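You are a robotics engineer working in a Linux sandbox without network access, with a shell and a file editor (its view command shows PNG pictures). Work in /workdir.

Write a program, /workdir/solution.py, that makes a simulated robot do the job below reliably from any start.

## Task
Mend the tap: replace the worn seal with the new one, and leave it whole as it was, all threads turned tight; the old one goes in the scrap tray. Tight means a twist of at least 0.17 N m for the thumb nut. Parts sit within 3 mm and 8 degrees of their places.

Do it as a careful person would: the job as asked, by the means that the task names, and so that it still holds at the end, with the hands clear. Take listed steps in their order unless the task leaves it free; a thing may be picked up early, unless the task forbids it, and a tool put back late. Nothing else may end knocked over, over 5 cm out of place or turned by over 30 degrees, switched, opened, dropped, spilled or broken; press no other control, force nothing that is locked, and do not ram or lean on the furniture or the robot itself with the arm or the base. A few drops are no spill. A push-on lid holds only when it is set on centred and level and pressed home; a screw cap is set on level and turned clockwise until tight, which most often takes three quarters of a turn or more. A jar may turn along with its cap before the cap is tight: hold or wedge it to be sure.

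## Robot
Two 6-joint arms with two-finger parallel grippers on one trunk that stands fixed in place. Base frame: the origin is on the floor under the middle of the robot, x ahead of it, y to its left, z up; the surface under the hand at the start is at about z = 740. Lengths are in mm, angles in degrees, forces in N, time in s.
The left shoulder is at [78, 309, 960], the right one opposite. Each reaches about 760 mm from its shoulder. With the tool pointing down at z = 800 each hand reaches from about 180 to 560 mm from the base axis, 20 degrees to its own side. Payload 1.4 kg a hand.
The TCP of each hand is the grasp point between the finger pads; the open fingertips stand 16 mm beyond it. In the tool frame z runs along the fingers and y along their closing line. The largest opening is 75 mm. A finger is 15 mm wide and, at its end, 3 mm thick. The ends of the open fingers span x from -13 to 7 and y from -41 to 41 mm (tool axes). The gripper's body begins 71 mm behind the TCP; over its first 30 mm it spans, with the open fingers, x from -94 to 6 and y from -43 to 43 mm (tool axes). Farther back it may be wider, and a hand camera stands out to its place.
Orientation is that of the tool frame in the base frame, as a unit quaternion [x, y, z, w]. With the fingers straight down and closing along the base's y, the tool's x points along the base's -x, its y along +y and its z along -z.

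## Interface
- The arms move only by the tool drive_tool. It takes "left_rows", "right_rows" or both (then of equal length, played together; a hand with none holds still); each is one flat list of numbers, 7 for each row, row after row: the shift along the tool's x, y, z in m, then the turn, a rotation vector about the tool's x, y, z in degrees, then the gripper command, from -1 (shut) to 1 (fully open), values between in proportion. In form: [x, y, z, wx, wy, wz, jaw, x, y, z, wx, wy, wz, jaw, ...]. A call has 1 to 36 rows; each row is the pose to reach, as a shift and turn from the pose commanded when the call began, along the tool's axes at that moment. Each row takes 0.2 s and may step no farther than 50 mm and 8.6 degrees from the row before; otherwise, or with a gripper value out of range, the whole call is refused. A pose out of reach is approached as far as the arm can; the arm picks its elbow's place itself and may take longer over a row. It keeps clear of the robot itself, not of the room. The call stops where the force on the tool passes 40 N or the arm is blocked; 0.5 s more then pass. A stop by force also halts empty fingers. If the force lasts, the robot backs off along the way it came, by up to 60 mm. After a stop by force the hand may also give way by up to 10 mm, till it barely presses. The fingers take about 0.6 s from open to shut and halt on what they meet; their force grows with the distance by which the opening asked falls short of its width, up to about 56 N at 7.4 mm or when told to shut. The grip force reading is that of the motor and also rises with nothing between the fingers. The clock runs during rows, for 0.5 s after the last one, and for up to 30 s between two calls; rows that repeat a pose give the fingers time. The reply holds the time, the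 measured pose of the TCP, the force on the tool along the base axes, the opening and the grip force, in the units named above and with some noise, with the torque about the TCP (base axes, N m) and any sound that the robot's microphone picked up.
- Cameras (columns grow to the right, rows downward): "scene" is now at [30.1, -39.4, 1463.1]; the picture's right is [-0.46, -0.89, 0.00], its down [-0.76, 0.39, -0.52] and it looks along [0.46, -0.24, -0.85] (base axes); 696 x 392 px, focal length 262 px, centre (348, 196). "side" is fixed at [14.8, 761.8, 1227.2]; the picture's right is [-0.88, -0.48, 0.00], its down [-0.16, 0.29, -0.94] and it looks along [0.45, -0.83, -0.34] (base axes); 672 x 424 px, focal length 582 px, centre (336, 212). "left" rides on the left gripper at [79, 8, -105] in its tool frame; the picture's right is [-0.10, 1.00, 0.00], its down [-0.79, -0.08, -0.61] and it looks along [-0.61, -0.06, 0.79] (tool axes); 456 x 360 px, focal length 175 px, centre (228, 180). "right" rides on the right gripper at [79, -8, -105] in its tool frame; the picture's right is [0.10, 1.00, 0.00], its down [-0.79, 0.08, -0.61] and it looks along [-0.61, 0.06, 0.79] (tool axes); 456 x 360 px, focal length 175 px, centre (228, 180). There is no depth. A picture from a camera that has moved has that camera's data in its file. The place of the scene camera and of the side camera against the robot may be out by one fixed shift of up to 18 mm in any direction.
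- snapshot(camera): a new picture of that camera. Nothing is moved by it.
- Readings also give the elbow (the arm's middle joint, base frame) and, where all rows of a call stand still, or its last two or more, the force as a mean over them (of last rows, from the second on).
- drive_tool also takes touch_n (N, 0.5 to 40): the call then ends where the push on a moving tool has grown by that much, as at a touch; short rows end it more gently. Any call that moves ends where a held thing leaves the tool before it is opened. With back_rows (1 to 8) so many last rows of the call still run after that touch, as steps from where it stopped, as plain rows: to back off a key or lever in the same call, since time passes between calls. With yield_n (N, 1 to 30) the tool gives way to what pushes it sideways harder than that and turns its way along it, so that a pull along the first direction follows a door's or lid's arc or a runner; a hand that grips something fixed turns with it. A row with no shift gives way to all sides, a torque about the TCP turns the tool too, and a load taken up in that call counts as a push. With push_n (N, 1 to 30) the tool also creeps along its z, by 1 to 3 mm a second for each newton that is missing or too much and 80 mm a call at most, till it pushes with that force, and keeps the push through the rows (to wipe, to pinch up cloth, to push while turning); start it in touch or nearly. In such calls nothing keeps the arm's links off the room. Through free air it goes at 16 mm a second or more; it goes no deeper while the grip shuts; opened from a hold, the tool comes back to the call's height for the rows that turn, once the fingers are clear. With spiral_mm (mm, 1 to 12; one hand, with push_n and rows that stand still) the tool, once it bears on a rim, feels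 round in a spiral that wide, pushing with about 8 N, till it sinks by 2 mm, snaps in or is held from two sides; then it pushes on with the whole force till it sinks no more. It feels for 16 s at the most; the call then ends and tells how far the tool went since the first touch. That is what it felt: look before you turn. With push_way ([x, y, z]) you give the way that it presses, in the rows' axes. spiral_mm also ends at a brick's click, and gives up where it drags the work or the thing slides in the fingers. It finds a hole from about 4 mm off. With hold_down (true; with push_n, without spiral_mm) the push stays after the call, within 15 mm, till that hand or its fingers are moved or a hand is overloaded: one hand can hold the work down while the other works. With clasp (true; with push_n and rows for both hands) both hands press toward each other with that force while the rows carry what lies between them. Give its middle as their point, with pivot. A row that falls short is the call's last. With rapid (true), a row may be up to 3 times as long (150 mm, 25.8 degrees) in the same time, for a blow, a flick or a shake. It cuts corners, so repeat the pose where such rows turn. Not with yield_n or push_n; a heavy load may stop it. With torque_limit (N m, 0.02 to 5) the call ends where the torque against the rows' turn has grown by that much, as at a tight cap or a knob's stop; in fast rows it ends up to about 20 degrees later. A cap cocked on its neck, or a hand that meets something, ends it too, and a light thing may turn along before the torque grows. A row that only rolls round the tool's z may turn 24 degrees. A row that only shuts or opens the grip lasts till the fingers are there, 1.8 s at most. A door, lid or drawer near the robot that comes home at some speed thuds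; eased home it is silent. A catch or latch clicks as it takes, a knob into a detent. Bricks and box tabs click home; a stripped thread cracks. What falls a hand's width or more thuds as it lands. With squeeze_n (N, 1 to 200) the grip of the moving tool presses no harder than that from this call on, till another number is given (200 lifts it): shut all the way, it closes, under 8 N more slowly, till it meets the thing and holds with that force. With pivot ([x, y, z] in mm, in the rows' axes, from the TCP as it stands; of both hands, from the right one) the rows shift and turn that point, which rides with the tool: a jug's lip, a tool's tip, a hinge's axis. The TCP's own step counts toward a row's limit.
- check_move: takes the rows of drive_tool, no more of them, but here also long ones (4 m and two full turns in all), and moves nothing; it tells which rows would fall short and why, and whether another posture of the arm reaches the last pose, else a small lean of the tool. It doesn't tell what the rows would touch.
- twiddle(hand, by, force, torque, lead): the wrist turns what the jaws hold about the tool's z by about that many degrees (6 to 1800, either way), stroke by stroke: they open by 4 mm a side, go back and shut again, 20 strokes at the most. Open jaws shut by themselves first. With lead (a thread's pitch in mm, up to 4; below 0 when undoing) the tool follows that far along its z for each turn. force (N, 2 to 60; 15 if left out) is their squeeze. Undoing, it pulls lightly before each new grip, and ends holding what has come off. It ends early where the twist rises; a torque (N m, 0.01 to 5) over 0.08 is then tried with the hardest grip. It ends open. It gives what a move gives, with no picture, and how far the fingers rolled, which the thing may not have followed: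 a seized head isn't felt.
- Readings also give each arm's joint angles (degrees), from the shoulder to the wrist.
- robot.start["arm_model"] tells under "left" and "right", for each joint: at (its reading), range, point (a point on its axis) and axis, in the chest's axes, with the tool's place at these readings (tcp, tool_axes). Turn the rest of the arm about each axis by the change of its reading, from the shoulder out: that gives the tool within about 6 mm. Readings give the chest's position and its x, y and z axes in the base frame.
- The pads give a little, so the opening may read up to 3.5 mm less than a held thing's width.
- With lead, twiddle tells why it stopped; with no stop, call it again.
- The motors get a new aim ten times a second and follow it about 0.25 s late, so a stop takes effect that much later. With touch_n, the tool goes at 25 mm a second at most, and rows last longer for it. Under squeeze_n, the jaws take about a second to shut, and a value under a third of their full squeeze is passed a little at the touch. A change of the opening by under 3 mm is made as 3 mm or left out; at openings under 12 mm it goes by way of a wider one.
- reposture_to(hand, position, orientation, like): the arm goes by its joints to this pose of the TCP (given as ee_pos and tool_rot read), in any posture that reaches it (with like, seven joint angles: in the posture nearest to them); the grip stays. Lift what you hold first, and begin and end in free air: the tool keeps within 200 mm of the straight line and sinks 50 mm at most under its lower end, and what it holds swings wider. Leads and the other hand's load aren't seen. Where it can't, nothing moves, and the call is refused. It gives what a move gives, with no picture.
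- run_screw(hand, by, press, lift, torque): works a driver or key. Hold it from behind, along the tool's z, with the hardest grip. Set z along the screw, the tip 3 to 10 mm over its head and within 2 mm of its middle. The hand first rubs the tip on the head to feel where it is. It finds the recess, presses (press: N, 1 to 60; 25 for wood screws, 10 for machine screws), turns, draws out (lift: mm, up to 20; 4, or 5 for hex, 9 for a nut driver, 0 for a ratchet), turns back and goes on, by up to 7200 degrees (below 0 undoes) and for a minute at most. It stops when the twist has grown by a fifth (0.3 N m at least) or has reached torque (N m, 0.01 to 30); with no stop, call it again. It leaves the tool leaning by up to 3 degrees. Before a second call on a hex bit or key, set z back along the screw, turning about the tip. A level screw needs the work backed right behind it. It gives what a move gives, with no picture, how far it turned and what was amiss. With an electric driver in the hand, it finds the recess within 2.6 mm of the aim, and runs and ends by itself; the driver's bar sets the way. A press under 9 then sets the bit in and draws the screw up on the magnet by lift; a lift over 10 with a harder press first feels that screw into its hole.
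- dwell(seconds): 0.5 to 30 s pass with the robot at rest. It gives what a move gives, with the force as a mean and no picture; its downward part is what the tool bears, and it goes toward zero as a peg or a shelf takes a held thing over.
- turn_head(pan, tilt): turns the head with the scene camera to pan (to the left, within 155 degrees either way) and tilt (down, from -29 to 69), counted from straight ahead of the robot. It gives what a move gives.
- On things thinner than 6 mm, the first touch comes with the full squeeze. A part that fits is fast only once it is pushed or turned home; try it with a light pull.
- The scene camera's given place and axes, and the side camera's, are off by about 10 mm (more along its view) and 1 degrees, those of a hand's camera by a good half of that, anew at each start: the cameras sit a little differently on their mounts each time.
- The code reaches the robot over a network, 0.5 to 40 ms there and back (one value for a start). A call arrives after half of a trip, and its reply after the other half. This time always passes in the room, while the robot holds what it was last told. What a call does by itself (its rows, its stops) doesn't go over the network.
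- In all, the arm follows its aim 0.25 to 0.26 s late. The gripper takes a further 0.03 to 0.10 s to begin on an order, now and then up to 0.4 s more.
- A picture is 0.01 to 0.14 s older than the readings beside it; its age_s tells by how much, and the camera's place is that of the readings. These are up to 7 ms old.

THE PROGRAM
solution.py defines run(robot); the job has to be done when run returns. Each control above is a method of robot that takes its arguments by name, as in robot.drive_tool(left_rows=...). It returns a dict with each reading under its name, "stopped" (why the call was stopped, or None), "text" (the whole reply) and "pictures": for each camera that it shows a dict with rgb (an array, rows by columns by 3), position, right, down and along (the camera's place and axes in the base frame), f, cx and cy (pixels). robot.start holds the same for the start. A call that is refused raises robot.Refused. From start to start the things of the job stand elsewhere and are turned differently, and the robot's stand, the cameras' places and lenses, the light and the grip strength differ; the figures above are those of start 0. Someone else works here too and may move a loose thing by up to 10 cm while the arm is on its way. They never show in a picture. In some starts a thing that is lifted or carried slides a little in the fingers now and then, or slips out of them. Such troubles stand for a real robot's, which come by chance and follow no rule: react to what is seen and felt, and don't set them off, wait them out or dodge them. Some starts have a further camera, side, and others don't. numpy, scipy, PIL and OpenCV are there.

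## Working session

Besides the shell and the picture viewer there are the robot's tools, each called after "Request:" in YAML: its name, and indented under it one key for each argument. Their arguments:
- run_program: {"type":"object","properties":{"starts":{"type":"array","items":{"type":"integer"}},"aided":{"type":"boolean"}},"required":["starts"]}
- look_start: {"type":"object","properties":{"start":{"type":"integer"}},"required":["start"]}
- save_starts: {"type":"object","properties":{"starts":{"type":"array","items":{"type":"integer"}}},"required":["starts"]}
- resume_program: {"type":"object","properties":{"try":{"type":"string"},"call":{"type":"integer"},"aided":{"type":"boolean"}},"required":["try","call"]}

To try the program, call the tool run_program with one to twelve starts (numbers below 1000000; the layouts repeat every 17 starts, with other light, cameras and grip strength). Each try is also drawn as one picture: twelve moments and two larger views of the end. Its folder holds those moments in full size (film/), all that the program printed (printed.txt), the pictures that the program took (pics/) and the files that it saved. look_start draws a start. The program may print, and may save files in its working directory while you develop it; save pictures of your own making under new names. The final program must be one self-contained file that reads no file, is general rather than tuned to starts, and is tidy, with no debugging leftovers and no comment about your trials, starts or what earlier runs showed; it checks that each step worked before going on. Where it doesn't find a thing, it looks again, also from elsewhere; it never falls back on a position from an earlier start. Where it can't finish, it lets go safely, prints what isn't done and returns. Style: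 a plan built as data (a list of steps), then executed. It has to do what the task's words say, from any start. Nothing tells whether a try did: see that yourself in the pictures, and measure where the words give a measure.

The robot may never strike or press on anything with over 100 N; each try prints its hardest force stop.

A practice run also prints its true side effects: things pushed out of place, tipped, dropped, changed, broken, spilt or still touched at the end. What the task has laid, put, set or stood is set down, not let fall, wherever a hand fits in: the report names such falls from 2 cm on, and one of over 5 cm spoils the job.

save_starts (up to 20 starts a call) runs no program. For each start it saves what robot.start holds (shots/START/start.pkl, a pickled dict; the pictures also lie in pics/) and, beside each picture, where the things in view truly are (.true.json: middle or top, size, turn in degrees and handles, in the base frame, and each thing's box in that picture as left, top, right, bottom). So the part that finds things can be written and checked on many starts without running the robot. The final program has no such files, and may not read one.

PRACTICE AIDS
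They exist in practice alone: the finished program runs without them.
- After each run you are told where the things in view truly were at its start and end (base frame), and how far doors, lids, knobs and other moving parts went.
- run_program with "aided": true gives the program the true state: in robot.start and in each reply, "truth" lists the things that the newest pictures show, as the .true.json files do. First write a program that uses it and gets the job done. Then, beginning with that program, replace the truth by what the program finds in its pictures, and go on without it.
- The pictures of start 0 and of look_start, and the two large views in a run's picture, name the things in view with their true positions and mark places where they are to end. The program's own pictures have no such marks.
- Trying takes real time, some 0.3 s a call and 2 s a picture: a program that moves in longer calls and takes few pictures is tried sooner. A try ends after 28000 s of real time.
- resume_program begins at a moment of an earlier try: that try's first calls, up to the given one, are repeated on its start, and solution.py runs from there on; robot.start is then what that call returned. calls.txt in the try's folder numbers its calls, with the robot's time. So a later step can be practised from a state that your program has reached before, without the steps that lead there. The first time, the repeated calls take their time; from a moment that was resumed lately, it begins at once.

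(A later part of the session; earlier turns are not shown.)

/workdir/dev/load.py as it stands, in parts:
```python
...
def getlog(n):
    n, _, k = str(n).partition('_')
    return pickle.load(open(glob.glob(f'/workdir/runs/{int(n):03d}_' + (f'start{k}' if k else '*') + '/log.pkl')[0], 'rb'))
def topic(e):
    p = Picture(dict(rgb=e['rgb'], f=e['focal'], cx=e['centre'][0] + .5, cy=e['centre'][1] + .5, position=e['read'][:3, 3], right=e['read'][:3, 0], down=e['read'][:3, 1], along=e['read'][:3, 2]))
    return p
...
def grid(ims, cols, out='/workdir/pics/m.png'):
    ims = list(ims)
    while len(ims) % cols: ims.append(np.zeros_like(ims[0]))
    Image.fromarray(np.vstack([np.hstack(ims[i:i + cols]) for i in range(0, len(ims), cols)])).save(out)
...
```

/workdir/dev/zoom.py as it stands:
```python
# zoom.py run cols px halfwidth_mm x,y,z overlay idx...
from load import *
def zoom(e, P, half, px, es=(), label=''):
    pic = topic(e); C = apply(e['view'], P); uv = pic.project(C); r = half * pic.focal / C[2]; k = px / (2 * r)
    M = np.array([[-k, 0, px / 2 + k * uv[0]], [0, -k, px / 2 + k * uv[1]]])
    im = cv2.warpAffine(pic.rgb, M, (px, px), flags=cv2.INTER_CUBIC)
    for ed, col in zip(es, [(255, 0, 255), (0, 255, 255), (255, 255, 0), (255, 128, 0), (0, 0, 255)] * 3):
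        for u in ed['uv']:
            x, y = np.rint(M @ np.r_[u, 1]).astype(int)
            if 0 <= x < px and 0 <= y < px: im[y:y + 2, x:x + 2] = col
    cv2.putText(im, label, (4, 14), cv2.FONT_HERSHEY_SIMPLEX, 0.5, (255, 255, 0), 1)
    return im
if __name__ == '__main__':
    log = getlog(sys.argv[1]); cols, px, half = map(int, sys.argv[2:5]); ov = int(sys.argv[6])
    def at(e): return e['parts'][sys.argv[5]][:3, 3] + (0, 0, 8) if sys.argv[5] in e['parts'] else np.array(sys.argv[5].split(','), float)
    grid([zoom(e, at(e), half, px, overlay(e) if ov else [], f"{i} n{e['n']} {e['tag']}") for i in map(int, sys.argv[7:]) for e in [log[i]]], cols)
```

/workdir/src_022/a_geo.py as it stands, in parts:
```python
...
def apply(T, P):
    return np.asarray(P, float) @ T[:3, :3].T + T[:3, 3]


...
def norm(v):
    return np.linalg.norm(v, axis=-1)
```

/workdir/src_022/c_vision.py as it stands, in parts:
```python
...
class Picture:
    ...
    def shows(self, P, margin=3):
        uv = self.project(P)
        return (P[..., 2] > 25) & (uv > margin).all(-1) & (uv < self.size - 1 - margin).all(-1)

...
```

```bash
cd /workdir && grep -v "stops so far" runs/022_start43/printed.txt | sed -n '/===== 10/,$p' | cut -c1-170 | head -110
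```

```text
[679 1196s] ===== 10 screw right nut real 2228
[679 1196s] PLAN right nut ('right', 'yaw', 32, 'tilt', 44, 'goal', array([  0.39, -46.54,  93.  ]), 0, 'hand yaw', 75)
[680 1197s]    move l [  3.  45. 155.] miss [-0.8  0.3 -2.1  0.   0.1  0. ] F [-0.1  0.  -5. ] load 0.0
[681 1201s]    move l [-208.  272.  212.] miss [-1.   1.6  3.1  0.1 -0.2 -0.4] F [6.6 1.  3.1] load 0.0
[682 1206s]    move r [ -92. -179.   44.] miss [-1.6 -1.  -1.8 -0.4  0.4 -0.1] F [-4.5 -3.6  3. ] load 0.0
[683 1206s] look#128 r jump [ 0.6 -3.1 -4.6] [(0.83, 115), (0.75, 264)] stand [ 0.2 -0.4  0. ]
[683 1206s]    right nut [ -92.1 -178.2    0. ] [ -0.   -0.  -43.2] moved [-0.2  0.8  0. ] score 1.0 true-est [ 2.1  2.2 -0. ] yaw 37 tilt 0
[684 1209s]    move r [ -92. -178.   30.] miss [ 0.3 -1.4 -1.3 -0.2 -0.1 -0.1] F [ 1.4 -0.7  3.7] load 0.0
[685 1209s] look#129 r jump [-0.3 -1.2 -0. ] [(0.88, 115), (0.66, 257)] stand [ 0.  -0.3  0. ]
[685 1209s]    right nut [ -92.3 -178.4    0.2] [  0.   -0.  -43.2] moved [-0.2 -0.2  0.2] score 1.0 true-est [ 2.3  2.4 -0.2] yaw 37 tilt 0
[686 1212s]    move r [ -92. -178.   18.] miss [-0.5 -1.8 -0.9 -0.   0.  -0.3] F [1.6 0.7 2.5] load 0.0
[687 1212s] look#130 r jump [-0.8 -0.4 -1. ] [(0.8, 108), (0.5, 234)] stand [-0.1 -0.2  0. ]
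[687 1212s]    right nut [ -92.8 -178.4    0.2] [  0.   -0.  -43.2] moved [-0.5  0.   0.1] score 0.98 true-est [ 2.8  2.4 -0.2] yaw 37 tilt 0
[689 1216s]    settle True 2 from [-2.2 -3.2 -1.8] to [-0.3 -0.8  0.2  0.2 -0.2  0.2]
[692 1219s]    settle False 3 from [1.2 0.1 4. ] to [-0.7 -1.  -1.1  0.2 -0.   0.2]
[694 1221s]    grip 0 23.7 41.8 shift [0. 0. 0.]
[695 1221s] look#131 r jump [-0.1 -0.1 -0.1] [(0.92, 96), (0.51, 242)] stand [-0.2 -0.2  0. ]
[695 1221s]    right nut [ -92.6 -178.7    0.3] [  0.9  -0.8 -43.2] moved [0.1 0.1 0. ] score 0.66 true-est [ 3.7  2.8 -0.3] yaw 37 tilt 0
[695 1221s]    right nut [ -92.5 -178.7    0.3] [  1.2  -1.  -43.2] moved [0.2 0.2 0. ] score 0.7 true-est [ 3.7  2.8 -0.3] yaw 37 tilt 0
[695 1221s]    right nut [ -92.4 -178.7    0.3] [  1.3  -1.1 -43.2] moved [0.2 0.2 0. ] score 0.7 true-est [ 3.6  2.8 -0.2] yaw 37 tilt 0
[696 1224s]    move r [ -94. -179.   32.] miss [ 0.5  0.3  0.1  0.  -0.1  0. ] F [-0.6 -0.8 -4.9] load 0.4
[697 1226s]    move r [ -94. -179.   36.] miss [ 0.  -0.  -0.5  0.  -0.1  0. ] F [-1.6 -0.2 -4.1] load 0.4
[698 1226s] look#132 r jump [ 0.9 -0.3  0.9] [(0.89, 112), (0.68, 267)] stand [-0.3 -0.2  0. ]
[698 1226s]    right nut [ -91.7 -179.    24.6] [  0.9  -0.9 -43.2] moved [-0.  0.  0.] score 0.61 true-est [ 2.8  3.1 -0.6] yaw 37 tilt 0
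[698 1226s]    right nut [ -91.7 -179.1   25.5] [  2.6  -2.2 -43.2] moved [-0.  -0.   0.9] score 0.7 true-est [ 3.1  3.3 -1.5] yaw 37 tilt 0
[698 1226s]    right nut [ -89.9 -178.    22.6] [  6.5  -5.1 -43.2] moved [ 1.8  1.  -2. ] score 0.64 true-est [1.8 2.6 1.5] yaw 37 tilt 0
[699 1228s]    move r [ -93. -180.   87.] miss [ 0.7 -0.1  2.3  0.1 -0.3  0. ] F [ 0.1  0.2 -5.2] load 0.4
[700 1232s]    move r [ -0. -47. 129.] miss [ 1.2 -0.8 -0.2 -0.2 -0.  -0.3] F [-8.5 -5.3 -1.2] load 0.4
[701 1232s] look#133 r jump [-2.2 -2.1 -3.5] [(1.0, 95), (0.95, 271)] stand [-0.4 -0.1  0. ]
[701 1232s]    right nut [ -1.5 -49.2 114.2] [-0.6  0.5 -0.4] moved [-0.  -0.  -0.1] score 0.61 true-est [ 0.4  1.1 -1.2] yaw 80 tilt 4
[701 1232s]    right nut [ -1.7 -49.5 114. ] [-1.5  0.8 -0.4] moved [-0.2 -0.3 -0.3] score 0.67 true-est [ 0.6  1.3 -1. ] yaw 80 tilt 4
[701 1232s]    right nut [ -1.4 -49.  110.9] [-0.9  0.6 -0.4] moved [ 0.1  0.1 -3.4] score 0.68 true-est [0.3 0.9 2.1] yaw 80 tilt 4
[706 1238s]    settle True 5 from [-1.9 -3.7  6.1] to [-0.1 -0.4 -0.3 -1.3  0.2  1.6]
[707 1238s] look#134 r jump [-0.5 -0.2 -1.9] [(1.0, 99), (0.82, 316)] stand [-0.4 -0.1  0. ]
[707 1238s]    right nut [ -0.5 -46.3 105.8] [-1.1  0.   1.7] moved [-0.1  0.   0. ] score 0.67 true-est [ 1.5  1.2 -1.8] yaw 82 tilt 3
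[707 1238s]    right nut [ -0.5 -46.6 105.9] [-2.2  0.3  1.7] moved [-0.1 -0.2  0.1] score 0.7 true-est [ 1.5  1.3 -1.9] yaw 82 tilt 3
[707 1238s]    right nut [ -0.7 -47.2 106. ] [-2.9  0.5  1.7] moved [-0.2 -0.9  0.3] score 0.73 true-est [ 1.6  1.8 -2. ] yaw 82 tilt 3
[712 1244s]    settle True 5 from [-0.7 -0.6 -2.1] to [-0.2 -0.2 -0.7 -1.3 -0.5  2.8]
[713 1245s]    DIP 9.2 [-0.7 -0.4 -4.8 -0.3  0.4 -0. ] F [-1.2 -0.5  2.7]
[714 1245s] look#135 r jump [-0.1 -0.4 -0.7] [(1.0, 101), (0.84, 283)] stand [-0.5 -0.1  0.1]
[714 1245s]    right nut [ -0.9 -46.8 101.7] [-1.3 -0.4  2.8] moved [-0.1  0.   0. ] score 0.7 true-est [ 1.   0.6 -1.7] yaw 84 tilt 3
[714 1245s]    right nut [ -1.  -47.1 101.9] [-0.9 -0.5  2.8] moved [-0.2 -0.3  0.2] score 0.64 true-est [ 1.1  1.  -1.9] yaw 84 tilt 3
[714 1245s]    right nut [ -1.4 -48.8 102.2] [-1.3 -0.5  2.8] moved [-0.5 -2.   0.5] score 0.68 true-est [ 1.5  2.6 -2.2] yaw 84 tilt 3
[715 1247s]    move r [  0. -47. 119.] miss [-0.2 -0.3 -5.1 -0.3  0.5 -0. ] F [12.2  7.1 -2.5] load 0.4
[716 1247s] look#136 r jump [-0.5 -0.7 -1.5] [(1.0, 101), (0.88, 284)] stand [-0.5 -0.   0. ]
[716 1247s]    right nut [ -0.9 -47.3 100.8] [-1.4 -0.4  2.8] moved [-0.  -0.  -0.2] score 0.88 true-est [ 1.   1.2 -1.8] yaw 85 tilt 0
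[717 1248s]    settle True 1 from [-0.8 -2.  -7.1] to [ 0.   0.1  1.  -0.6  0.3  1.1]
[718 1248s] look#137 r jump [-0.5 -0.1  0.5] [(1.0, 99), (0.85, 319)] stand [-0.5  0.   0. ]
[718 1248s]    right nut [ -0.6 -45.4 109.3] [-0.3 -0.1  1.1] moved [-0.  0. -0.] score 0.91 true-est [ 1.6  1.4 -1.3] yaw 83 tilt 1
[719 1250s]    DIP 11.3 [-1.6 -1.  -4.5 -0.4  0.6  0. ] F [-0.6 -1.1  2.1]
[720 1250s] look#138 r jump [0.1 0.  0.4] [(1.0, 99), (0.82, 319)] stand [-0.5  0.1  0. ]
[720 1250s]    right nut [ -2.3 -46.5 105.2] [-0.5  0.4  1.1] moved [ 0. -0. -0.] score 0.91 true-est [ 1.2  1.4 -1.2] yaw 83 tilt 1
[721 1252s]    move r [ -1. -46. 123.] miss [ 0.2  0.1 -0.8 -0.1  0.1  0. ] F [ 7.5  4.3 -1.3] load 0.4
[722 1252s] look#139 r jump [-0.3 -0.4 -0.9] [(1.0, 99), (0.79, 325)] stand [-0.5  0.1  0. ]
[722 1252s]    right nut [ -1.5 -46.4 109.4] [-0.3  0.1  1. ] moved [ 0.1 -0.  -0. ] score 0.94 true-est [ 1.5  1.4 -1.4] yaw 83 tilt 1
[727 1258s]    settle True 5 from [-1.7 -0.2  1.5] to [ 0.5  0.5  1.2 -0.2  0.9 -1. ]
[728 1259s]    DIP 11.1 [-0.7 -0.4 -4.9 -0.3  0.4 -0. ] F [-6.3 -5.2  3.1]
[729 1259s] look#140 r jump [-0.4  0.4  0.7] [(1.0, 88), (0.93, 268)] stand [-0.5  0.1  0.1]
[729 1259s]    right nut [ -0.4 -45.8 104.7] [-0.1  1.  -0.9] moved [ 0.  -0.  -0.1] score 0.85 true-est [ 1.3  0.7 -1.7] yaw 81 tilt 2
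[730 1261s]    move r [  1. -46. 122.] miss [-0.5 -0.3 -4.  -0.3  0.5 -0. ] F [ 4.6  2.3 -2.7] load 0.4
[731 1261s] look#141 r jump [-0.2 -0.4 -1.4] [(1.0, 96), (0.95, 268)] stand [-0.5  0.2  0. ]
[731 1261s]    right nut [ -0.3 -46.1 105.1] [-0.1  1.  -0.9] moved [ 0. -0. -0.] score 0.88 true-est [ 1.2  1.1 -2.1] yaw 81 tilt 2
[736 1266s]    settle True 5 from [-1.  -1.3 -2.7] to [-0.2  0.1 -1.4 -0.3 -0.7  2.8]
[737 1268s]    DIP 8.4 [-0.1 -0.1 -1.2 -0.   0.1  0. ] F [-3.5 -2.1  2.8]
[738 1268s] look#142 r jump [0.  0.3 0.5] [(1.0, 100), (0.94, 266)] stand [-0.5  0.2  0. ]
[738 1268s]    right nut [  0.5 -44.5 105.9] [ 0.2 -1.1  2.8] moved [0.2 0.  0.1] score 0.88 true-est [ 0.6  1.5 -0.9] yaw 85 tilt 1
[739 1269s]    move r [  1. -44. 124.] miss [ 1.2  0.8  6.5  0.3 -0.5 -0. ] F [11.   6.8  1.2] load 0.4
[740 1269s] look#143 r jump [-0.5 -0.3 -1.2] [(1.0, 100), (0.89, 265)] stand [-0.5  0.2  0. ]
[740 1269s]    right nut [  2.1 -43.4 117.1] [ 0.8 -2.1  2.8] moved [-0.  0. -0.] score 0.91 true-est [ 1.2  1.5 -1.1] yaw 85 tilt 2
[742 1272s]    settle True 2 from [3.  2.2 9.2] to [ 0.4  0.2  1.4 -0.   0.4  0.8]
[743 1272s] look#144 r jump [ 0.2 -0.1  0.4] [(1.0, 97), (0.82, 324)] stand [-0.5  0.2  0.1]
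[743 1272s]    right nut [ -0.3 -45.5 109.6] [ 0.3 -0.1  0.8] moved [-0.  0. -0.] score 0.97 true-est [ 1.3  1.6 -1.6] yaw 83 tilt 1
[744 1274s]    DIP 11.6 [-0.1 -0.1 -4.3 -0.1  0.3 -0. ] F [-0.6 -0.1  3.6]
[745 1274s] look#145 r jump [-0.5 -0.5 -1.1] [(1.0, 98), (0.82, 320)] stand [-0.5  0.3  0.1]
[745 1274s]    right nut [ -1.1 -46.1 104.2] [0.2 0.3 0.7] moved [-0.  0. -0.] score 0.97 true-est [ 1.   1.2 -1.2] yaw 83 tilt 1
[746 1275s]    move r [ -0. -46. 122.] miss [-0.2 -0.5 -7.4 -0.1  0.  -0.1] F [12.   7.6 -3. ] load 0.4
[747 1275s] look#146 r jump [-0.2 -0.6 -2.2] [(0.92, 98), (0.89, 293)] stand [-0.5  0.4  0.1]
[747 1275s]    right nut [ -0.8 -46.8 100.4] [ 0.4 -0.2  0.6] moved [-0.2  0.  -0. ] score 0.88 true-est [ 0.8  0.8 -1.4] yaw 84 tilt 0
[751 1280s]    settle True 4 from [-2.  -0.8 -7.5] to [ 0.3  0.3 -1.5  0.6 -0.1 -0.4]
[752 1280s] look#147 r jump [-0.2  0.2  1.4] [(1.0, 99), (0.85, 299)] stand [-0.5  0.4  0.1]
[752 1280s]    right nut [  1.3 -45.4 107.8] [ 1.  -0.6 -0.3] moved [-0.1  0.  -0. ] score 0.85 true-est [ 0.8  0.6 -1.8] yaw 83 tilt 1
[753 1282s]    DIP 9.8 [ 0.   0.  -2.9 -0.2  0.3 -0. ] F [-1.8 -1.   1.9]
[754 1282s] look#148 r jump [-0.4  0.2  0.2] [(1.0, 89), (0.88, 292)] stand [-0.5  0.4  0.1]
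[754 1282s]    right nut [  0.7 -45.3 105.1] [ 0.9 -0.4 -0.3] moved [-0.1  0.   0. ] score 0.91 true-est [ 1.3  0.4 -1.1] yaw 83 tilt 1
[755 1283s]    move r [  2. -45. 123.] miss [ 0.9  0.5  6.9  0.3 -0.5 -0. ] F [10.7  7.3 -0.2] load 0.4
[756 1283s] look#149 r jump [-0.4 -0.3 -0.7] [(1.0, 99), (0.8, 321)] stand [-0.5  0.5  0.1]
[756 1283s]    right nut [  2.1 -44.4 117.1] [ 1.5 -1.4 -0.3] moved [-0.  0.  0.] score 0.94 true-est [ 1.1  0.6 -1.1] yaw 83 tilt 2
[761 1289s]    settle True 5 from [ 2.3 -0.6  9.2] to [-0.4 -0.3 -0.4  1.1 -0.9  1.7]
[762 1289s] look#150 r jump [-0.5  0.5  0.7] [(1.0, 100), (0.83, 317)] stand [-0.6  0.5  0.1]
[762 1289s]    right nut [ -1.  -43.5 108.3] [ 1.5 -1.3  1.8] moved [ 0.1 -0.   0. ] score 0.91 true-est [ 1.2  0.7 -1.3] yaw 85 tilt 2
[768 1296s]    settle False 6 from [-0.7  0.2  0.4] to [ 0.2  0.7 -1.8  1.7  0.  -0.7]
[769 1296s] look#151 r jump [-0.  -0.1 -0.2] [(0.99, 87), (0.95, 270)] stand [-0.6  0.6  0.1]
[769 1296s]    right nut [ -0.1 -43.1 105.9] [ 2.  -0.4 -0.6] moved [0. 0. 0.] score 0.91 true-est [ 1.1  0.4 -0.9] yaw 83 tilt 1
[775 1303s]    settle False 6 from [ 0.2  0.6 -2. ] to [ 0.2  0.2 -1.8  1.7  0.2 -1.2]
[776 1304s]    DIP 8.1 [ 0.1  0.  -0.4  0.  -0.  -0. ] F [-2.5 -0.8  3.7]
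[777 1304s] look#152 r jump [-0.2  0.1  0.1] [(1.0, 86), (0.91, 270)] stand [-0.5  0.6  0.1]
[777 1304s]    right nut [ -0.2 -43.2 105.7] [ 2.  -0.2 -1.1] moved [0. 0. 0.] score 0.88 true-est [ 1.2  0.5 -0.7] yaw 83 tilt 1
[778 1306s]    move r [  1. -44. 123.] miss [-2.1 -1.3 -4.8 -0.6  0.9 -0. ] F [ 3.4  2.2 -2.7] load 0.4
[779 1306s] look#153 r jump [-0.2 -0.7 -1.3] [(0.99, 86), (0.93, 266)] stand [-0.5  0.7  0.1]
[779 1306s]    right nut [ -2.  -44.8 105.4] [ 1.7  0.3 -1.2] moved [-0.1  0.   0. ] score 0.91 true-est [ 1.   0.  -1.4] yaw 83 tilt 1
[785 1313s]    settle False 6 from [-1.4  1.5 -2.4] to [-0.3 -0.5  0.7  1.   0.2 -1.5]
[786 1313s] look#154 r jump [-0.2  0.2  1. ] [(1.0, 87), (0.93, 274)] stand [-0.5  0.8  0.1]
[786 1313s]    right nut [ -1.1 -46.6 109.5] [ 1.3 -0.2 -1.4] moved [-0.  0. -0.] score 0.88 true-est [ 1.1  0.8 -1.5] yaw 82 tilt 1
[787 1314s]    DIP 11.5 [ 0.5  0.3 -7.5 -0.2  0.4  0. ] F [-2.2 -0.4  2.1]
[788 1314s] look#155 r jump [-0.1  0.2 -0. ] [(1.0, 87), (0.96, 264)] stand [-0.5  0.8  0.1]
[788 1314s]    right nut [ -0.7 -46.2 101.9] [ 1.2  0.  -1.4] moved [ 0. -0. -0.] score 0.85 true-est [ 0.7  0.3 -0.9] yaw 83 tilt 1
[789 1316s]    move r [  0. -46. 120.] miss [ 0.5  0.3  1.3  0.  -0.1 -0. ] F [ 8.1  4.9 -2.4] load 0.4
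[790 1316s] look#156 r jump [-0.4 -0.1 -1.5] [(0.99, 101), (0.96, 270)] stand [-0.5  0.9  0.1]
[790 1316s]    right nut [  0.4 -45.5 107.6] [ 1.5 -0.5 -1.4] moved [ 0.1 -0.   0. ] score 0.91 true-est [ 0.7  0.7 -1.6] yaw 83 tilt 1
[794 1321s]    settle True 4 from [-1.4 -1.3 -0.2] to [-0.1 -0.3  0.4  1.5 -0.3 -1.7]
```

```bash
cd /workdir && grep -v "stops so far" runs/022_start44/printed.txt | sed -n '/STOPPED/,/===== 3/p' | cut -c1-190 | head -40; grep -v "stops so far" runs/022_start44/printed.txt | sed -n '/===== 10/,$p' | cut -c1-170 | head -30; echo; grep -v "stops so far" runs/020_start33/printed.txt | grep -B8 -A25 -m1 STOPPED | cut -c1-190
```

```text
   STOPPED 177 stopped in row 7 (right hand): the held thing left the tool; the commanded pose is now the measured one
   TEXT 177 stopped in row 7 (right hand): the held thing left the tool; the commanded pose is now the measured one
unscrew right nut: the right hand was stopped: stopped in row 7 (right hand): the held thing left the tool; the commanded pose is now the measured one
[178 402s]    move r [ -39. -115.  160.] miss [ 0.1  0.  -1.7 -0.2  0.3 -0. ] F [-1.1 -0.8 -4.5] load 0.0
[179 403s]    move l [-222.  331.  220.] miss [ 3.1  2.4  0.4  0.3 -0.1  0.6] F [-3.   0.3 -0.6] load 0.0
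[180 407s]    move r [-231. -429.  220.] miss [-1.6 -1.7  0.7 -0.6  0.  -0. ] F [ 0.   1.9 -4. ] load 0.0
[182 408s] overview [529.64  49.62 750.91] [ 0.27  1.38 -0.28]
[182 408s] SEARCH right nut [-46.  -98.3  -0.1] 0.69 true-est [ 0.  -0.7  2.1] yaw 83 tilt 39
[182 408s] RECOVERED the right hand was stopped: stopped in row 7 (right hand): the held thing left the tool; the commanded pose is now the measured one
[182 408s] ===== 3 take_off flange real 870
[556 959s] ===== 10 screw right nut real 1800
[556 959s] PLAN right nut ('right', 'yaw', 62, 'tilt', 30, 'goal', array([  0.97, -47.41,  93.  ]), 14, 'hand yaw', 76)
[557 960s]    move l [  1.  44. 152.] miss [-0.2  0.1  0.1  0.   0.   0. ] F [-1.6  0.3 -3. ] load 0.0
[558 964s]    move l [-218.  327.  221.] miss [ 1.7 -1.1  2.4  0.2 -0.8 -0.2] F [4.8 0.6 2.5] load 0.0
[559 969s]    move r [-46. -98.  44.] miss [-0.8  0.5 -2.5 -0.2  0.1  0.1] F [-8.2 -4.2  1.6] load 0.0
[560 969s] look#109 r jump [ 1.3 -5.5  0.1] [(1.0, 76), (0.97, 178)] stand [-0.  -1.4  1.1]
[560 969s]    right nut [-43.3 -98.7  -0. ] [-0.  0.  0.] moved [ 2.7 -0.4 -0. ] score 0.51 true-est [-2.7 -0.3  2. ] yaw 83 tilt 39
[560 969s] SEARCH right nut [-43.2 -98.6  -0. ] 0.51 true-est [-2.8 -0.4  2. ] yaw 83 tilt 39
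screw right nut: the right nut is not where it was
[561 973s]    move r [ -46. -103.  160.] miss [ 0.7 -0.5 -0.2  0.1 -0.3  0.1] F [-1.4 -1.4 -4.5] load 0.0
[562 974s]    move l [-218.  327.  221.] miss [-0.3 -0.9 -1.2 -0.2  0.1 -0.3] F [-1.  -2.4  2.2] load 0.0
[563 978s]    move r [-224. -433.  221.] miss [-0.6  0.1  1.4 -0.1 -0.2 -0. ] F [ 1.3  0.1 -4.1] load 0.0
[565 979s] overview [529.79  49.77 750.95] [ 0.22  1.43 -0.31]
[565 979s] SEARCH right nut [-46.1 -98.6  -0.1] 0.65 true-est [ 0.1 -0.4  2.1] yaw 83 tilt 39
[565 979s] RECOVERED the right nut is not where it was
[565 979s] PLAN right nut ('right', 'yaw', 62, 'tilt', 30, 'goal', array([  0.86, -47.37,  93.  ]), 14, 'hand yaw', 76)
[566 984s]    move r [-46. -99.  44.] miss [-1.7  0.3 -3.3 -0.3  0.6  0. ] F [ 0.1 -0.7  2.2] load 0.0
[567 984s] look#111 r jump [-0.4  0.7  0. ] [(1.0, 77), (0.97, 194)] stand [-0.1 -1.4  1.1]
[567 984s]    right nut [-48.1 -95.6   0. ] [ 0. -0.  0.] moved [-2.   3.1  0. ] score 0.46 true-est [ 2.1 -3.4  2. ] yaw 83 tilt 39
[567 984s] SEARCH right nut [-42.6 -98.1  -0. ] 0.39 true-est [-3.4 -0.9  2. ] yaw 83 tilt 39
screw right nut: the right nut is not where it was
[568 988s]    move r [-48. -98. 160.] miss [ 1.8 -0.1  0.6  0.2 -0.2  0.1] F [ 1.2  0.2 -3.9] load 0.0
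[569 990s]    move l [-218.  327.  221.] miss [-1.2 -0.8 -2.2 -0.1  0.4 -0.2] F [-2.4 -1.  -1.6] load 0.0
[570 994s]    move r [-224. -433.  221.] miss [-0.5 -1.1  1.4 -0.2 -0.3 -0.1] F [ 0.5  1.1 -3.9] load 0.0
[572 995s] overview [529.8   49.85 750.94] [ 0.24  1.44 -0.29]
[572 995s] SEARCH right nut [-46.2 -98.6  -0.1] 0.62 true-est [ 0.2 -0.4  2.1] yaw 83 tilt 39
[572 995s] RECOVERED the right nut is not where it was
[572 995s] PLAN right nut ('right', 'yaw', 62, 'tilt', 30, 'goal', array([  0.8 , -47.38,  93.  ]), 14, 'hand yaw', 76)
[573 1000s]    move r [-46. -99.  44.] miss [-1.1  0.2 -2.  -0.1  0.2  0. ] F [2.9 0.1 2.2] load 0.0
[574 1000s] look#113 r jump [-0.7  0.2 -0.2] [(1.0, 77), (0.97, 193)] stand [-0.2 -1.4  1.1]

[120 315s]    stroke [-1.7 -0.4 -0.1 -0.4 -0.1  0.4] 23.5 54.2 Tz -0.15 z 98.3
[121 320s]    stroke [ 0.2  1.8 -0.1  0.  -0.4  0.3] 23.8 54.2 Tz -0.11 z 98.6
[122 325s]    stroke [-0.1  2.  -0.3  0.1 -0.3  0.4] 23.5 53.9 Tz -0.1 z 98.8
[123 330s]    stroke [-0.4  2.4 -0.5  0.5  0.   0.2] 23.8 54.1 Tz -0.1 z 99.1
[124 331s]    move r [ -1. -44. 125.] miss [ 1.9  1.3 -1.9  0.3 -0.2  0.2] F [-1.   0.2 -3.9] load 0.4
[125 331s] look#24 r jump [ 0.8  0.4 -0.8] [(1.0, 86), (0.93, 247)] stand [-0.8 -0.   0.1]
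[125 331s]    right nut [  1.2 -44.5 110. ] [ 0.6 -0.1  0.5] moved [-0.9 -0.4 -0.4] score 0.92 true-est [ 0.9  0.6 -1. ] yaw 81 tilt 1
[126 333s]    move r [  2. -42. 133.] miss [ 1.6  1.8 -1.   0.5 -0.4  0.1] F [-3.  -0.9 -4.4] load 0.4
   STOPPED 127 stopped in row 9 (right hand): the held thing left the tool; the commanded pose is now the measured one
   TEXT 127 heard: thud
   TEXT 127 stopped in row 9 (right hand): the held thing left the tool; the commanded pose is now the measured one
unscrew right nut: the right hand was stopped: stopped in row 9 (right hand): the held thing left the tool; the commanded pose is now the measured one
[128 337s]    grip 42.2 42.2 0.1 shift [2.7 1.4 2.8]
[129 338s]    grip 34.0 34.0 0.1 shift [0. 0. 0.]
[130 340s]    move r [ -78. -164.  160.] miss [ 1.4  1.2  1.3  0.2 -0.2 -0. ] F [ 0.9  1.1 -3.1] load 0.0
[131 340s] look#25 r jump [2.4 1.9 3.2] [(1.0, 118), (0.85, 256)] stand [-0.7  0.5  0.1]
[131 340s]    right nut [ -75.5 -163.2  151.6] [  1.6  -0.5 -34.8] moved [ 0.3 -0.1 -0.2] score 0.0 true-est [ 148.6    8.4 -151.6] yaw 250 tilt 180
[131 340s]    right nut [ -75.3 -162.7  156.2] [  2.8  -1.3 -34.8] moved [0.5 0.4 4.4] score 0.0 true-est [ 148.6    8.  -156.2] yaw 250 tilt 180
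[132 343s]    move r [ -88. -178.   33.] miss [-2.3 -1.6 -1.3 -0.6  0.5 -0.2] F [-1.6  0.8  2.2] load 0.0
[133 343s] look#26 r jump [ 1.5 -0.6 -0.4] [(0.9, 92), (0.91, 85)] stand [-0.6  0.5  0.1]
[133 343s]    right nut [ -91.2 -182.4   18. ] [ -0.8   0.4 -36.3] moved [-0.1 -0.1 -0.3] score 0.0 true-est [164.1  27.3 -18. ] yaw 250 tilt 180
[133 343s]    right nut [ -92.3 -183.3   16.8] [ -0.5   0.2 -36.4] moved [-1.3 -1.  -1.5] score 0.0 true-est [165.3  28.3 -16.8] yaw 250 tilt 180
[134 345s]    move r [ -88. -178.   18.] miss [-0.4 -0.8  1.9  0.1 -0.2 -0.1] F [0.1 1.  3.2] load 0.0
[135 346s]    move r [ -88. -178.   10.] miss [ 0.2 -0.3  2.5  0.1 -0.2 -0.2] F [ 0.5 -0.1  4.2] load 0.0
[136 348s]    grip 42 42.2 0.1 shift [-0.7  0.8  0.1]
[137 349s]    move r [ -89. -178.   34.] miss [ 1.   1.   0.9  0.2 -0.1  0. ] F [ 0.6  0.3 -3.5] load 0.0
[138 349s] look#27 r jump [ 1.2 -0.  -0.8] [(0.91, 98), (0.75, 95)] stand [-0.6  0.5  0.2]
[138 349s]    right nut [ -90.8 -176.8    0. ] [ -0.   -0.  -36.2] moved [-0.2  2.6  0. ] score 0.0 true-est [163.8  21.8  -0. ] yaw 250 tilt 180
[138 349s] SEARCH right nut False 0.0 
unscrew right nut: the right nut is not where it was
[139 351s]    grip 42.2 42.2 0.1 shift [-0.3 -0.1 -0.5]
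[140 352s]    grip 42.2 42.2 0.0 shift [-0.8 -0.6 -0.5]
[141 356s]    move r [ -87. -177.  160.] miss [ 1.3 -0.2  0.2  0.  -0.1  0.1] F [ 0.9  0.6 -4.3] load 0.0
[142 357s]    move l [-124.  282.  216.] miss [ 0.9  0.1  1.6  0.1 -0.3 -0. ] F [2.4 1.9 2.2] load 0.0
```

```bash
cd /workdir/dev && cat > t13.py <<'EOF'
from load import *
from zoom import zoom
ims = []
for run, idx in (('22_44', [109, 111, 110]), ('20_33', range(25, 34))):
    log = getlog(run)
    b = next(np.array(t['centre']) + (0, 0, 6) for e in log for t in e['truth'] or [] if t['name'] == 'green parts board')
    for i in idx:
        if i >= len(log): break
        e = log[i]
        t = [t for t in e['truth'] if t['name'] == 'thumb nut' and t['tilt'] > 20]
        if t:
            P = np.array(t[0]['centre']) - b; C = apply(e['view'], P)
            print(run, i, e['side'], t[0], norm(C).round())
            if topic(e).shows(C): ims.append(zoom(e, P, 40, 360, [], f'{run} {i}'))
grid(ims, 4)
EOF
python3 t13.py
```

```text
22_44 109 right {'name': 'thumb nut', 'centre': [476.0, -49.0, 762.0], 'size': [25.0, 25.0, 16.0], 'yaw': -7.0, 'tilt': 39, 'foot_top_z': [746.0, 779.0]} 157.0
22_44 111 right {'name': 'thumb nut', 'centre': [476.0, -49.0, 762.0], 'size': [25.0, 25.0, 16.0], 'yaw': -7.0, 'tilt': 39, 'foot_top_z': [746.0, 779.0]} 153.0
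22_44 110 scene {'name': 'thumb nut', 'centre': [476.0, -49.0, 762.0], 'size': [25.0, 25.0, 16.0], 'yaw': -7.0, 'tilt': 39, 'foot_top_z': [746.0, 779.0]} 836.0
20_33 25 right {'name': 'thumb nut', 'centre': [495.0, -55.0, 760.0], 'size': [25.0, 25.0, 16.0], 'yaw': 160.0, 'tilt': 180, 'foot_top_z': [752.0, 768.0]} 341.0
20_33 26 right {'name': 'thumb nut', 'centre': [495.0, -55.0, 760.0], 'size': [25.0, 25.0, 16.0], 'yaw': 160.0, 'tilt': 180, 'foot_top_z': [752.0, 768.0]} 288.0
20_33 27 right {'name': 'thumb nut', 'centre': [495.0, -55.0, 760.0], 'size': [25.0, 25.0, 16.0], 'yaw': 160.0, 'tilt': 180, 'foot_top_z': [752.0, 768.0]} 286.0
20_33 28 scene {'name': 'thumb nut', 'centre': [495.0, -55.0, 760.0], 'size': [25.0, 25.0, 16.0], 'yaw': 160.0, 'tilt': 180, 'foot_top_z': [752.0, 768.0]} 849.0
20_33 29 left {'name': 'thumb nut', 'centre': [495.0, -55.0, 760.0], 'size': [25.0, 25.0, 16.0], 'yaw': 160.0, 'tilt': 180, 'foot_top_z': [752.0, 768.0]} 371.0
20_33 30 left {'name': 'thumb nut', 'centre': [495.0, -55.0, 760.0], 'size': [25.0, 25.0, 16.0], 'yaw': 160.0, 'tilt': 180, 'foot_top_z': [752.0, 768.0]} 360.0
20_33 31 left {'name': 'thumb nut', 'centre': [495.0, -55.0, 760.0], 'size': [25.0, 25.0, 16.0], 'yaw': 160.0, 'tilt': 180, 'foot_top_z': [752.0, 768.0]} 343.0
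20_33 32 left {'name': 'thumb nut', 'centre': [495.0, -55.0, 760.0], 'size': [25.0, 25.0, 16.0], 'yaw': 160.0, 'tilt': 180, 'foot_top_z': [752.0, 768.0]} 340.0
20_33 33 left {'name': 'thumb nut', 'centre': [495.0, -55.0, 760.0], 'size': [25.0, 25.0, 16.0], 'yaw': 160.0, 'tilt': 180, 'foot_top_z': [752.0, 768.0]} 359.0
```

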